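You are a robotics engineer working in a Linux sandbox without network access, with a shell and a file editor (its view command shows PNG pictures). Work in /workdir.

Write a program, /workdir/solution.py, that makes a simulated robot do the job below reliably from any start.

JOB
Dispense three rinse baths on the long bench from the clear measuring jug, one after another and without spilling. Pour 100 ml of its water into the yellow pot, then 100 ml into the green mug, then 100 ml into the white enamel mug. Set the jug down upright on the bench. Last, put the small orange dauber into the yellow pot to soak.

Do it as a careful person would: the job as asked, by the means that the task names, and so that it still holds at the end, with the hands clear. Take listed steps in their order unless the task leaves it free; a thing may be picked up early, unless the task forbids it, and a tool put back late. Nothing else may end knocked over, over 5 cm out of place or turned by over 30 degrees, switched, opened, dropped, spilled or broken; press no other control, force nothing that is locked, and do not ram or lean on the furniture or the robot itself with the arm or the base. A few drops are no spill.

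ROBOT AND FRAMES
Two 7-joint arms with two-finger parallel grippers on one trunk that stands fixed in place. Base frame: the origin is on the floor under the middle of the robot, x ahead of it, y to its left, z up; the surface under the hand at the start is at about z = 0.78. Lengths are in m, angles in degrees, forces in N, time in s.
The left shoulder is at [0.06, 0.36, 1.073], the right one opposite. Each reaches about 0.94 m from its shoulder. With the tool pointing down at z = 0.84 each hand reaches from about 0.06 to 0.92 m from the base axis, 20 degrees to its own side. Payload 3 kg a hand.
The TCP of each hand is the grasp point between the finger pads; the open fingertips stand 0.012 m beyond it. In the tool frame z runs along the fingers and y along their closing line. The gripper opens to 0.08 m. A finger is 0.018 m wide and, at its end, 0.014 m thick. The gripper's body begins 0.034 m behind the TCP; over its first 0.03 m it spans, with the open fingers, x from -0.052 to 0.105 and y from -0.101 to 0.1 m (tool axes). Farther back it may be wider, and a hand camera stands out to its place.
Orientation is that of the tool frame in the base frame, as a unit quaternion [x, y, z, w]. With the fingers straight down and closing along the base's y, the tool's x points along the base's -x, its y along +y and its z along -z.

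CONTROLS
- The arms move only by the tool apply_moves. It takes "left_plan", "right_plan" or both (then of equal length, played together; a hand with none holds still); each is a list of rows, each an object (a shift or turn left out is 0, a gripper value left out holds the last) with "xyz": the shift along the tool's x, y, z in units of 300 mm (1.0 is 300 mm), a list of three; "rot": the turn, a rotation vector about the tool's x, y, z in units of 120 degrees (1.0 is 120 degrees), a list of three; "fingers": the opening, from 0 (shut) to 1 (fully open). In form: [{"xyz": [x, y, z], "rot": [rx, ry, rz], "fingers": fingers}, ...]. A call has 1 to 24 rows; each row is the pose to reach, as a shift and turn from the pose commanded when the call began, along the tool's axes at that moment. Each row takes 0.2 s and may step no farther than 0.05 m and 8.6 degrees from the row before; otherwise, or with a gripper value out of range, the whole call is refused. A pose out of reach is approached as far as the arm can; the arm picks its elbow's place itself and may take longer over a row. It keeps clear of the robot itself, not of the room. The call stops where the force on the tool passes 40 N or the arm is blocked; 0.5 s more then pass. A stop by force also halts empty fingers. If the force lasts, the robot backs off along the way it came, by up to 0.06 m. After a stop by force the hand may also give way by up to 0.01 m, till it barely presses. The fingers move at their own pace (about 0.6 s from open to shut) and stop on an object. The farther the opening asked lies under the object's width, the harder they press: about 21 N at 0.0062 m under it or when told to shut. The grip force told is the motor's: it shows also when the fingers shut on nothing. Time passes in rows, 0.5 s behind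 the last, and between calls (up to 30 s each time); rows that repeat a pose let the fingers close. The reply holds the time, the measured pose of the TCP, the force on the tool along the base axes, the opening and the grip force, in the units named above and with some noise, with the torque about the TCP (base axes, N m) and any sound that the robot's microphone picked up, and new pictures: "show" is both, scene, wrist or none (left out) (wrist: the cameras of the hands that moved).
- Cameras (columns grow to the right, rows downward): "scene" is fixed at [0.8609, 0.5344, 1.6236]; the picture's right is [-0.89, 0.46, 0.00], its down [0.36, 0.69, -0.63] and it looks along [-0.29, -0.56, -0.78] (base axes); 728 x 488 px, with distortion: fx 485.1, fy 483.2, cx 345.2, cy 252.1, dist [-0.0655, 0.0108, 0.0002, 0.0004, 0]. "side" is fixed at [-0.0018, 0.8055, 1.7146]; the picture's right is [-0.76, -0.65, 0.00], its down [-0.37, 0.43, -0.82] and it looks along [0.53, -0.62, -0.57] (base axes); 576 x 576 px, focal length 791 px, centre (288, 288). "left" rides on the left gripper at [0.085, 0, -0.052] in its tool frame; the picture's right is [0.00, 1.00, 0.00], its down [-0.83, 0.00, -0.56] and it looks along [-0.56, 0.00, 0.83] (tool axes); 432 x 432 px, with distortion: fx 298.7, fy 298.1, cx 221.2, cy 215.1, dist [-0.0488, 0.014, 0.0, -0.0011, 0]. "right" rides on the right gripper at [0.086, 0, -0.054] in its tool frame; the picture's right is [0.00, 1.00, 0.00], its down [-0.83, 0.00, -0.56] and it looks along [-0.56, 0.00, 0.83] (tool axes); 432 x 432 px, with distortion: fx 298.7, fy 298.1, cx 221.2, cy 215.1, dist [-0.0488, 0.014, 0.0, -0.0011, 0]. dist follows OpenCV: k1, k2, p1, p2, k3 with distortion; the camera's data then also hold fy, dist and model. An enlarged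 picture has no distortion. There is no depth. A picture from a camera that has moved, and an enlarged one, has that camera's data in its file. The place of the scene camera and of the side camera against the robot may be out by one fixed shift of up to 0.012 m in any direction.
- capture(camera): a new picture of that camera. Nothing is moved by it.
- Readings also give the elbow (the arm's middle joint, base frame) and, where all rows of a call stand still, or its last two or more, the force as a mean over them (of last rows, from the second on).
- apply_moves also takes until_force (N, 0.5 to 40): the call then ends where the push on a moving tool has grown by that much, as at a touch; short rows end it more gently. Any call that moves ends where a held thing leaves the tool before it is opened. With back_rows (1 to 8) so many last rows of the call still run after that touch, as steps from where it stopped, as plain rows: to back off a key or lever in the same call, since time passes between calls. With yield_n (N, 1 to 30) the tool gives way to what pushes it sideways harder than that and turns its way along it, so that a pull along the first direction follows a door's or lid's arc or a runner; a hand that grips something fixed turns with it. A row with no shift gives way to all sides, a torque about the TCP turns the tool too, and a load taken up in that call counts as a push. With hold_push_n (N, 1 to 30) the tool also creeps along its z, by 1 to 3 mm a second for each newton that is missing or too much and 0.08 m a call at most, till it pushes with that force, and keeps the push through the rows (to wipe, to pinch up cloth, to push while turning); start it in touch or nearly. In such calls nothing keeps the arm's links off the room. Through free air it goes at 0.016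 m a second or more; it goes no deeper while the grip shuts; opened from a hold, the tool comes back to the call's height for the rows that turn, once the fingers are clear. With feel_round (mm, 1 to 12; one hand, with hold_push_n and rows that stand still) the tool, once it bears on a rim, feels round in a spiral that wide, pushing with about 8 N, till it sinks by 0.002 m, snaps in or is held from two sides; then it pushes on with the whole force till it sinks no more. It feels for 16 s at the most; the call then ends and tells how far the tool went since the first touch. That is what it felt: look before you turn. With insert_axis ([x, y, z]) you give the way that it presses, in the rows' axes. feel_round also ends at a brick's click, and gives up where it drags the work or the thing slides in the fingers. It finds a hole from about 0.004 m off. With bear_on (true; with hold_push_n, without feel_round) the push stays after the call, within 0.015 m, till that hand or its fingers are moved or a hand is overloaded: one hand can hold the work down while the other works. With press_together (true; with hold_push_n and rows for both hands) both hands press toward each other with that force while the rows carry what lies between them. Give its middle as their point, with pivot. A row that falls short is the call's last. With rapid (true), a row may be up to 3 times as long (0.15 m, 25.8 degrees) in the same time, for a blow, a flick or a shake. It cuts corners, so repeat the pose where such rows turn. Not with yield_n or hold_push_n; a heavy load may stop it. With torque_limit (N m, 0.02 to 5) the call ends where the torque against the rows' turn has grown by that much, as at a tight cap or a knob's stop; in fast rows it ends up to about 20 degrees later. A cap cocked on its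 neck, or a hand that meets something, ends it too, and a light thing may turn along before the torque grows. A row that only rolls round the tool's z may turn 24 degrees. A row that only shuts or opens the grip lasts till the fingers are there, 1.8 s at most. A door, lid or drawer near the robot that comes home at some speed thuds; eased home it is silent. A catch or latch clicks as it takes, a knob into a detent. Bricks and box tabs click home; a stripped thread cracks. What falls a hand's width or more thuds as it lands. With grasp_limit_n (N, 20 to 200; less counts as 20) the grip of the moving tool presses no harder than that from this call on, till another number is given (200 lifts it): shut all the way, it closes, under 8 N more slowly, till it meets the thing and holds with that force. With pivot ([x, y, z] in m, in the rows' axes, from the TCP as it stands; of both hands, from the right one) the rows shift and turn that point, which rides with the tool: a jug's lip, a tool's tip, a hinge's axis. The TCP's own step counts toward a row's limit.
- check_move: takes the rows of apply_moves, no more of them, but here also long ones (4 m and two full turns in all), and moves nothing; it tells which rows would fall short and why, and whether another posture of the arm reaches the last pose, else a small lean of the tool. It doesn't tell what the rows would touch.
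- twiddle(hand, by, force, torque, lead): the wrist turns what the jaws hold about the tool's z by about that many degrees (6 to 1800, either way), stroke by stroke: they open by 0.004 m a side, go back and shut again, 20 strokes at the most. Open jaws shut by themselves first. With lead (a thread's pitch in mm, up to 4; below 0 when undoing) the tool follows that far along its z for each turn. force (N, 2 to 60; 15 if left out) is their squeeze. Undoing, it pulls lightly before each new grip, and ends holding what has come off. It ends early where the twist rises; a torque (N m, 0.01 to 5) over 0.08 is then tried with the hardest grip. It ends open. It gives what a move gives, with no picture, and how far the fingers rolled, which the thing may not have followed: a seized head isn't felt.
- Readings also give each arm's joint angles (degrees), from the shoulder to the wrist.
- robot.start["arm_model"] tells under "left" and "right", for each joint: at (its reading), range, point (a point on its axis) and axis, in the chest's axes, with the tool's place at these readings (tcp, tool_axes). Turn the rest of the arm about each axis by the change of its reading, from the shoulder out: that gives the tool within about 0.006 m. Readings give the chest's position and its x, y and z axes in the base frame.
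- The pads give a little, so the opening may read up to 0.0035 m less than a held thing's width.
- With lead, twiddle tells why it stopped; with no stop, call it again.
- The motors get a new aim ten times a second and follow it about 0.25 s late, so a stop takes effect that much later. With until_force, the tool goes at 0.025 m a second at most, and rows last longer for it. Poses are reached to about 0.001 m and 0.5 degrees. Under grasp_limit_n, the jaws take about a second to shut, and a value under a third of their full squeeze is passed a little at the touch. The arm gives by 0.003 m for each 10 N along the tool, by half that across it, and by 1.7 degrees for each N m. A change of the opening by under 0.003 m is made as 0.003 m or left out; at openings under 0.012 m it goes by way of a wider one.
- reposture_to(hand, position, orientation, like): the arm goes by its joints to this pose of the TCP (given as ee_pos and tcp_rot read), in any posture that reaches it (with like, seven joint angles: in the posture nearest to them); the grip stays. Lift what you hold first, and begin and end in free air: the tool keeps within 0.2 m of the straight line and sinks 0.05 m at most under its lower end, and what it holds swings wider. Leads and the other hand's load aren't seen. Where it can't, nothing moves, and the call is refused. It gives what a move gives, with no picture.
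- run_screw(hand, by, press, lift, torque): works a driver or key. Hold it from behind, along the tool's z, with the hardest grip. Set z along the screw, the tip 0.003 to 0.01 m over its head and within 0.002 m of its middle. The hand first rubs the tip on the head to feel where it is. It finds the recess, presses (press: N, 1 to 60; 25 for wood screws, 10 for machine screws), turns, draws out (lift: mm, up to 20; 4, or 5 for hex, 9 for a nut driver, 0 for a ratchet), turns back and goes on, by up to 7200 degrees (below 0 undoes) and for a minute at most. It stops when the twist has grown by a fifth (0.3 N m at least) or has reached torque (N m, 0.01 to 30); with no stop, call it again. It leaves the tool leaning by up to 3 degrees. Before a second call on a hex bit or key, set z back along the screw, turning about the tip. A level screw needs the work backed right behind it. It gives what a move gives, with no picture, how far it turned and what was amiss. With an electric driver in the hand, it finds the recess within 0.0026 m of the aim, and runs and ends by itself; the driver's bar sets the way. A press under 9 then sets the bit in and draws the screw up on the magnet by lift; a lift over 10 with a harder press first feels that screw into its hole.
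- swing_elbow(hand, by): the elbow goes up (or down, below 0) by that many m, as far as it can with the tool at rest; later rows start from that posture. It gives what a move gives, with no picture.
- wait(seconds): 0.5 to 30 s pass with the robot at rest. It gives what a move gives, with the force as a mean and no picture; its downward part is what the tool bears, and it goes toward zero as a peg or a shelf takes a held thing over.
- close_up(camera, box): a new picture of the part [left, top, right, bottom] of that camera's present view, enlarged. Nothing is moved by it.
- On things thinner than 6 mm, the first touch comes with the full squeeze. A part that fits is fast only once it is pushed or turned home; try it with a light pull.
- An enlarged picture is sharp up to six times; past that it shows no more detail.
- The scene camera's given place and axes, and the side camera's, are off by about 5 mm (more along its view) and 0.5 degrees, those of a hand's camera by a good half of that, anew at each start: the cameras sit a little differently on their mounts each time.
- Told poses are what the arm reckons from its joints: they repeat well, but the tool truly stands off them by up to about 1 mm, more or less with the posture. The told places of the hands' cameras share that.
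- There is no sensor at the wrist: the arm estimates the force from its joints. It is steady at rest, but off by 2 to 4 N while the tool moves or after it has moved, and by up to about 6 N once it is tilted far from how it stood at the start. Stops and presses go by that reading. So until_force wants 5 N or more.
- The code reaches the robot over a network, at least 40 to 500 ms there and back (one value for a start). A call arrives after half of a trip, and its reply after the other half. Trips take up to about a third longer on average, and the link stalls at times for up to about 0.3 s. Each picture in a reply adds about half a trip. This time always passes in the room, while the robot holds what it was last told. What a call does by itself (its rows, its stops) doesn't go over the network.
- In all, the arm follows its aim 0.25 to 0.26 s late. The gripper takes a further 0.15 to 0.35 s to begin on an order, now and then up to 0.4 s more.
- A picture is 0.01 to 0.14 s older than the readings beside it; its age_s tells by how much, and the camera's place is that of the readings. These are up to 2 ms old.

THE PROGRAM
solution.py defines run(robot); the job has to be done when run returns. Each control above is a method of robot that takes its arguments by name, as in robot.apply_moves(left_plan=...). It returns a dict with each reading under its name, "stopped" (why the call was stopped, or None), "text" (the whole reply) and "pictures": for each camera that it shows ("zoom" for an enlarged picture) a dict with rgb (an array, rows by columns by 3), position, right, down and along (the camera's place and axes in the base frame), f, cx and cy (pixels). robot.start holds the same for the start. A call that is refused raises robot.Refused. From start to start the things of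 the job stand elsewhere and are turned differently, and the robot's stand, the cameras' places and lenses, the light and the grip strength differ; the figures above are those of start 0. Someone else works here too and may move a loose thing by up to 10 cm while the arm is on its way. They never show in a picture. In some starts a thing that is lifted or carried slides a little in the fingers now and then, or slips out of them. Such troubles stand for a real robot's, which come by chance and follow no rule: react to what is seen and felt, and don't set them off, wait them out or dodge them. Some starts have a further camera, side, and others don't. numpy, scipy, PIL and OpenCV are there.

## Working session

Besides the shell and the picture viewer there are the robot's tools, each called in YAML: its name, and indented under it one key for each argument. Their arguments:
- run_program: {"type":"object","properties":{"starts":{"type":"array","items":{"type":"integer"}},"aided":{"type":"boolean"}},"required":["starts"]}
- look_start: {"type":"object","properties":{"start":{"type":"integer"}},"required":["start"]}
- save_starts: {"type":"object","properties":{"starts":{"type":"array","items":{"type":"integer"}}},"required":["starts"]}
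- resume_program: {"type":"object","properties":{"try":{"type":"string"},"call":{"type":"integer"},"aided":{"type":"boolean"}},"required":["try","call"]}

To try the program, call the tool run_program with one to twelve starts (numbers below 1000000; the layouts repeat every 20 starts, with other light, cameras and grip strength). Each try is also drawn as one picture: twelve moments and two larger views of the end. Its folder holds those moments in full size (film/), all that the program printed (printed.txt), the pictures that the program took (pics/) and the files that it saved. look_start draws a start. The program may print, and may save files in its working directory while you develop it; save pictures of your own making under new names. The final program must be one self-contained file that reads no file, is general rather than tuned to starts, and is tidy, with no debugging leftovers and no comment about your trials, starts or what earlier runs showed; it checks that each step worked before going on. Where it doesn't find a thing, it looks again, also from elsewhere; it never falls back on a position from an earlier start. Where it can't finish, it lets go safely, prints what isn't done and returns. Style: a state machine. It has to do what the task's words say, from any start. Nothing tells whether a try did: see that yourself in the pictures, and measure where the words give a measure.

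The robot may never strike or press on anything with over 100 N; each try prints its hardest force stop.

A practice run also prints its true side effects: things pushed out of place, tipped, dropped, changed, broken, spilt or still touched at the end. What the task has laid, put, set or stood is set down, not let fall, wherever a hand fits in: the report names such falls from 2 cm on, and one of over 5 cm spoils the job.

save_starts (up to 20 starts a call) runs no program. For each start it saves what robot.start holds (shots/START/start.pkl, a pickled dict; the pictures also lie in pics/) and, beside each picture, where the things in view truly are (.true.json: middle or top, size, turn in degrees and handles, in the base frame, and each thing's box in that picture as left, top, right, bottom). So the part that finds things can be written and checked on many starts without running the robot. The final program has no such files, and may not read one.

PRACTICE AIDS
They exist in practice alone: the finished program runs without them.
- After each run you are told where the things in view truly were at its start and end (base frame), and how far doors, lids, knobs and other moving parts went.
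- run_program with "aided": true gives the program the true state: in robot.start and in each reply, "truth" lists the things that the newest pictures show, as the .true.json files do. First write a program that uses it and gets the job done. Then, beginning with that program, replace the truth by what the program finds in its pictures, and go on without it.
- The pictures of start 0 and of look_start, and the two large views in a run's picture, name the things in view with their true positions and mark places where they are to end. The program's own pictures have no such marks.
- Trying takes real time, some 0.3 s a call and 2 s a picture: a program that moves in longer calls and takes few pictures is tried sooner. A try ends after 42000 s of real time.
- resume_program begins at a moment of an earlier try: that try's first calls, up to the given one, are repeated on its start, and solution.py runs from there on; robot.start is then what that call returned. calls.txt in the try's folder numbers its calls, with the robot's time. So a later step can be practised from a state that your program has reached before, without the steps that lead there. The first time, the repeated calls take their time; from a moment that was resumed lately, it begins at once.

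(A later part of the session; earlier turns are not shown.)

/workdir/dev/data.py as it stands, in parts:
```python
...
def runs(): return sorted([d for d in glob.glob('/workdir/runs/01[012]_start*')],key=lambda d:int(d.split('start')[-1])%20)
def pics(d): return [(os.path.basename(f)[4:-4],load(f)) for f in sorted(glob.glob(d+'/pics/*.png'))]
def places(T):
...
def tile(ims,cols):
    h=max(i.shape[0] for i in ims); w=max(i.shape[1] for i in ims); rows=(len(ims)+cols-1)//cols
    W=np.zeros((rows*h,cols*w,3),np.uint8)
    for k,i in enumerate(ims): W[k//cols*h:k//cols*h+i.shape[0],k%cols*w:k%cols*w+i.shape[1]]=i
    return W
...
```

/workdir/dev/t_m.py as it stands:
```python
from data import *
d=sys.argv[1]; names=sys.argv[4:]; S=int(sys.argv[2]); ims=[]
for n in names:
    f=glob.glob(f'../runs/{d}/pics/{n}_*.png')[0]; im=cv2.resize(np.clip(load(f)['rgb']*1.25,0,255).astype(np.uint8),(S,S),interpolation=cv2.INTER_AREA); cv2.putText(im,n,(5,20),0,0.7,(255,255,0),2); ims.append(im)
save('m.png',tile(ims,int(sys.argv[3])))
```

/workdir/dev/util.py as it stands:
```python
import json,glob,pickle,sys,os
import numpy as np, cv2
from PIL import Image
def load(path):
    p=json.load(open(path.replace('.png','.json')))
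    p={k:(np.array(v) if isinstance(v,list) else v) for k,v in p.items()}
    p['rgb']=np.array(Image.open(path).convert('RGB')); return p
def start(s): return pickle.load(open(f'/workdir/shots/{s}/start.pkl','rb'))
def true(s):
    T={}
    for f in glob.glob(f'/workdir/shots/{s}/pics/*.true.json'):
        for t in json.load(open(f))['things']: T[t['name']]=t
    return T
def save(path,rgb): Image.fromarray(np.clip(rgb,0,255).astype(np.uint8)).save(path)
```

```bash
cd /workdir/dev; cmp ../solution.py final_v4.py && echo same; python3 - <<'E'
from data import *
import re
A=[];B=[]
for s in (129,130,131,132,134,135,136,137,138):
    d=f'../runs/032_start{s}'
    im=np.array(Image.open(d+'/film.png').convert('RGB')); h=im.shape[0]
    im=cv2.resize(im[600:,640:] if s in () else im[600:],(800,250),interpolation=cv2.INTER_AREA); cv2.putText(im,str(s),(5,22),0,0.8,(255,255,0),2); A.append(im)
    fs=sorted(glob.glob(d+'/pics/*.png')); p=load(fs[-1]); rgb=p['rgb']; c=rgb[216-130:216+130,221-130:221+130]
    im=cv2.resize(np.clip(c*1.4,0,255).astype(np.uint8),(400,400),interpolation=cv2.INTER_CUBIC); cv2.putText(im,str(s),(5,22),0,0.8,(255,255,0),2); B.append(im)
save('m.png',tile(A,2)); save('m2.png',tile(B,3))
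E
```

```text
same
```

View /workdir/dev/m.png

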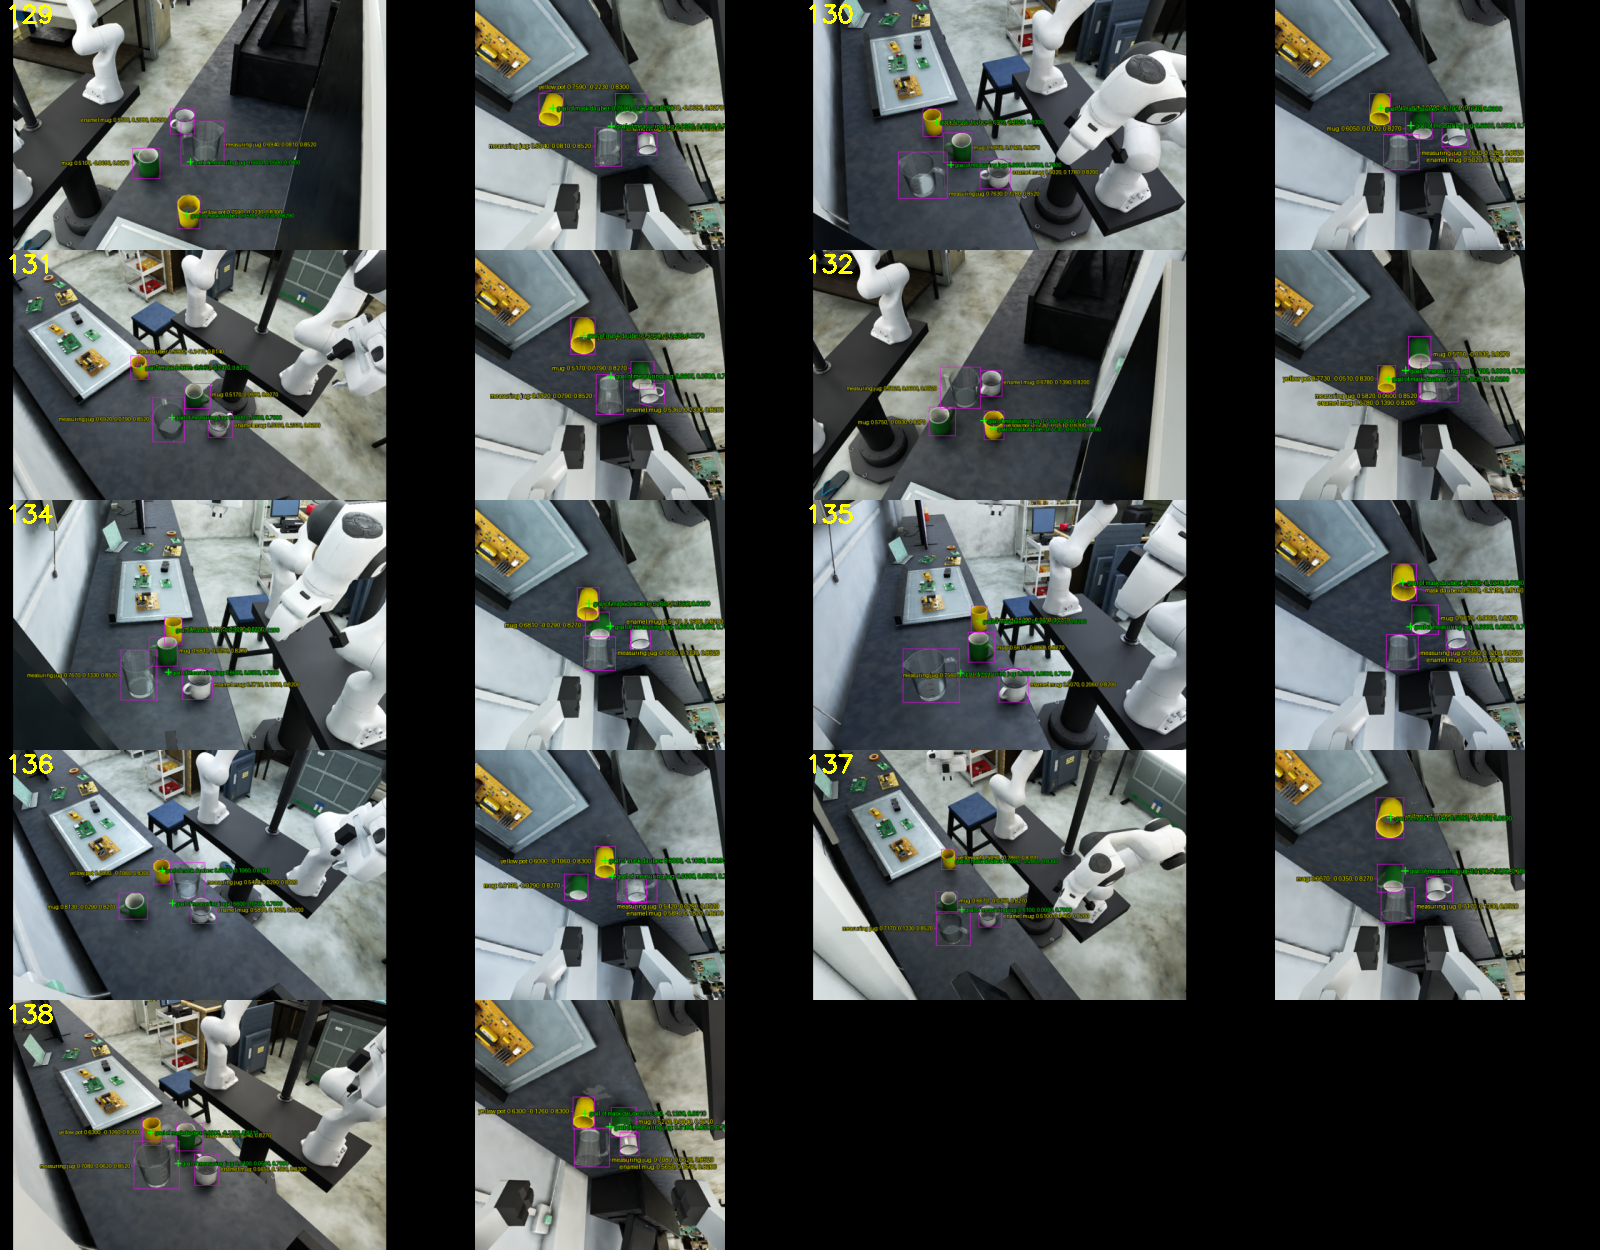

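View /workdir/dev/m2.png

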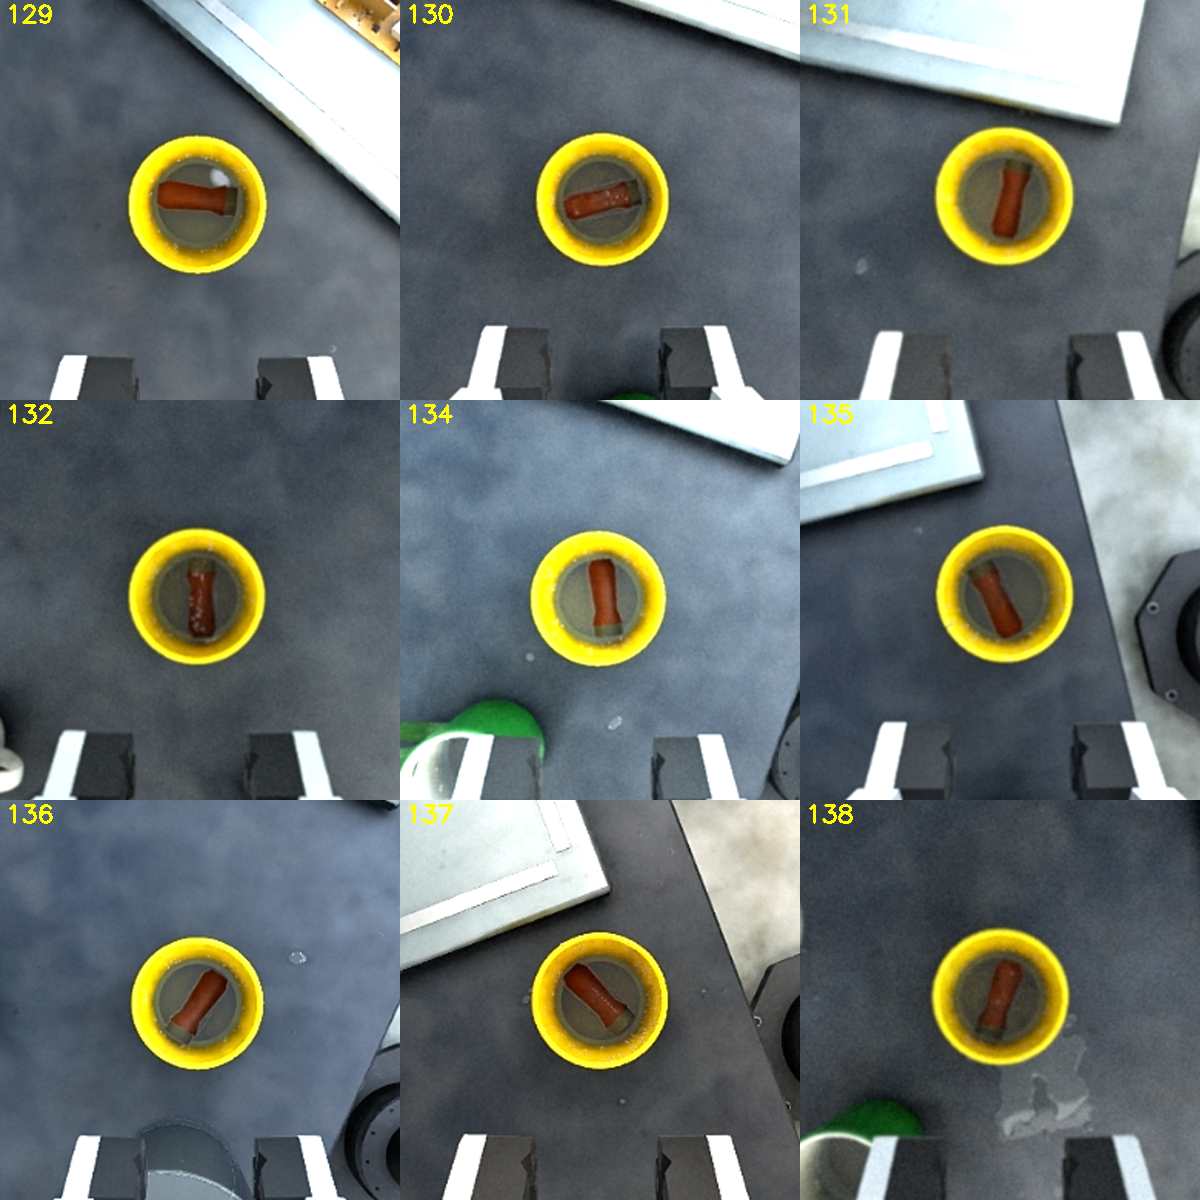

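```bash
cd /workdir/dev; ls ../runs/032_start138/pics | grep png | tr '\n' ' ' | cut -c1-900; echo; L=$(ls ../runs/032_start138/pics | grep png | grep -v ^000 | cut -c1-3 | sed -n '9,32p' | tr '\n' ' '); python3 t_m.py 032_start138 270 6 $L
```

```text
000_left.png 000_right.png 000_scene.png 000_side.png 011_left.png 012_right.png 023_left.png 024_right.png 029_left.png 030_right.png 034_left.png 035_right.png 042_right.png 043_zoom.png 051_right.png 052_zoom.png 057_right.png 059_zoom.png 066_left.png 067_right.png 068_right.png 069_zoom.png 073_left.png 074_right.png 084_right.png 085_zoom.png 090_left.png 091_right.png 092_right.png 094_zoom.png 097_left.png 098_right.png 107_right.png 108_zoom.png 113_right.png 114_zoom.png 119_left.png 120_right.png 129_left.png 130_right.png 134_left.png 135_right.png 138_left.png 139_right.png 145_right.png 146_zoom.png 151_right.png 152_zoom.png 157_left.png 158_right.png 159_right.png 160_zoom.png 164_left.png 165_right.png 173_right.png 174_zoom.png 179_left.png 180_right.png 181_right.png 182_zoom.png 185_left.png 186_right.png 194_right.png 195_zoom.png 200_left.png 201_right.png 209_left.
```

View /workdir/dev/m.png

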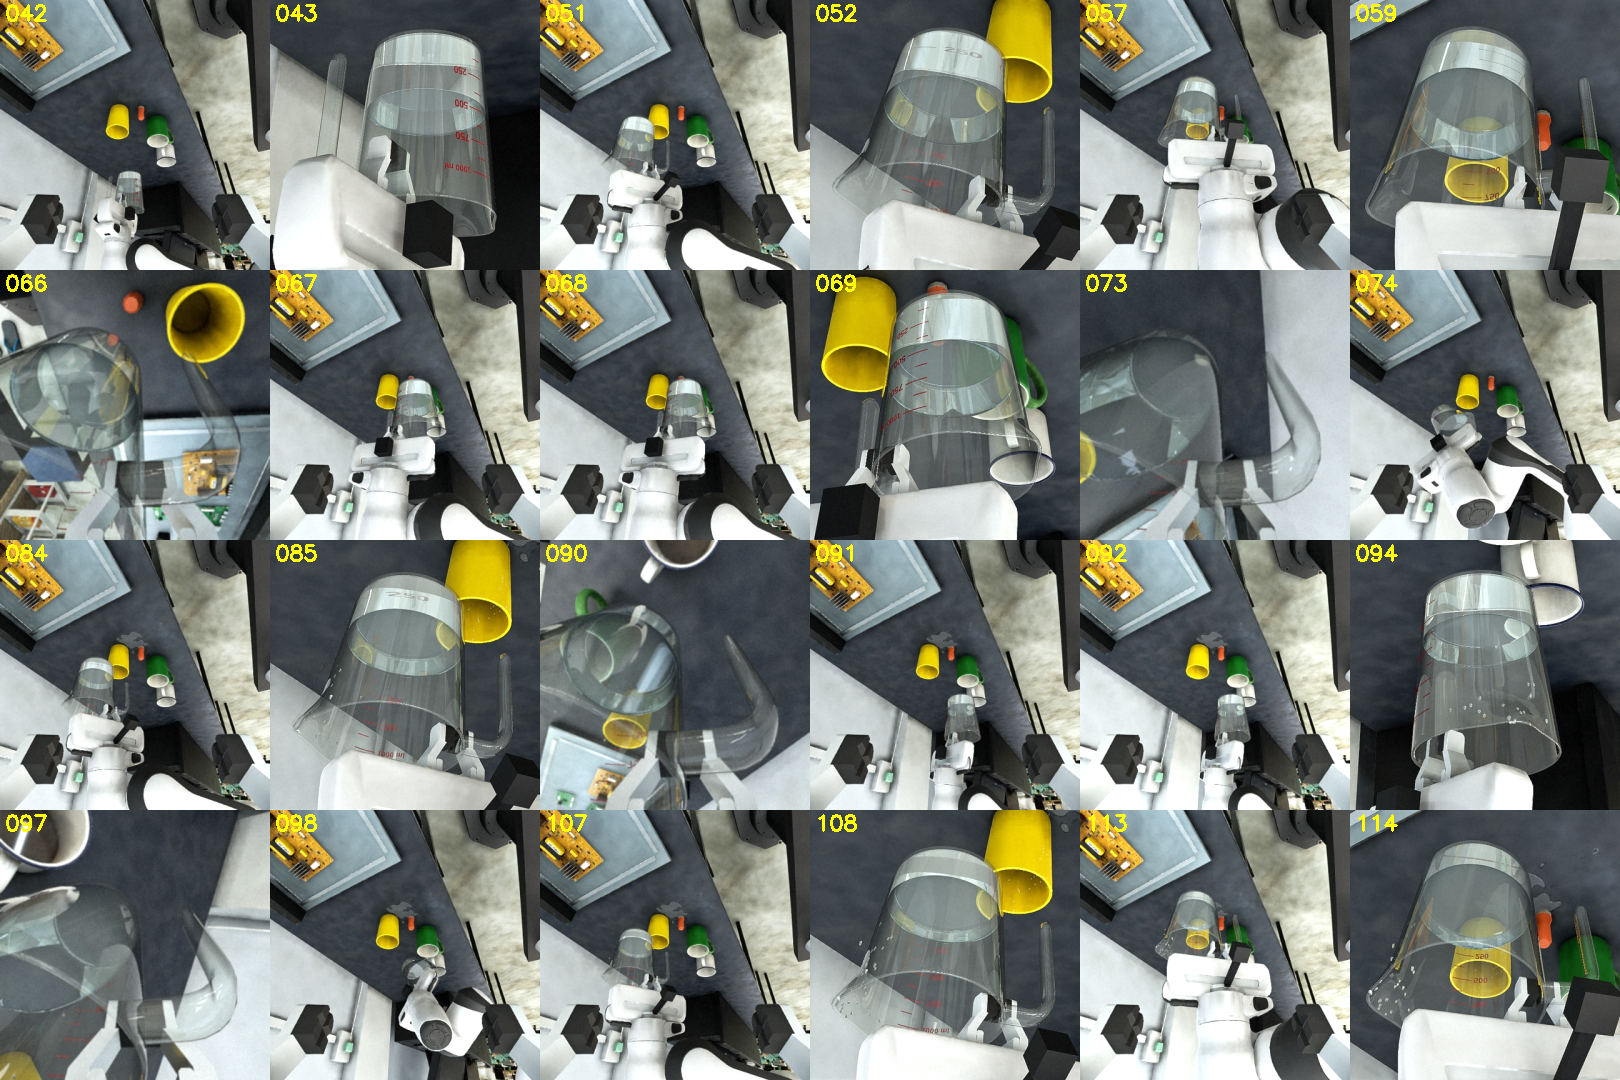

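```bash
cd /workdir; cmp solution.py runs/032_start129/solution.py && echo identical; grep -n -i 'truth\|pickle\|open(\|imwrite\|debug\|trial\|todo' solution.py; grep -n 'print(' solution.py; awk 'length>120' solution.py | wc -l; wc -l solution.py
```

```text
identical
1414:            print('The water in the jug does not show; the dose is reckoned from the tilts.')
1423:                print(f'{self.due.pop(0)}: {self.bath:.0f} ml')
1573:        print('Not done:', ', '.join(undone) or 'moving the hands clear')
1593:            print(f'{state.name}: {trouble}')
1597:            print(f'{state.name}: {failure}')
0
1600 solution.py
```

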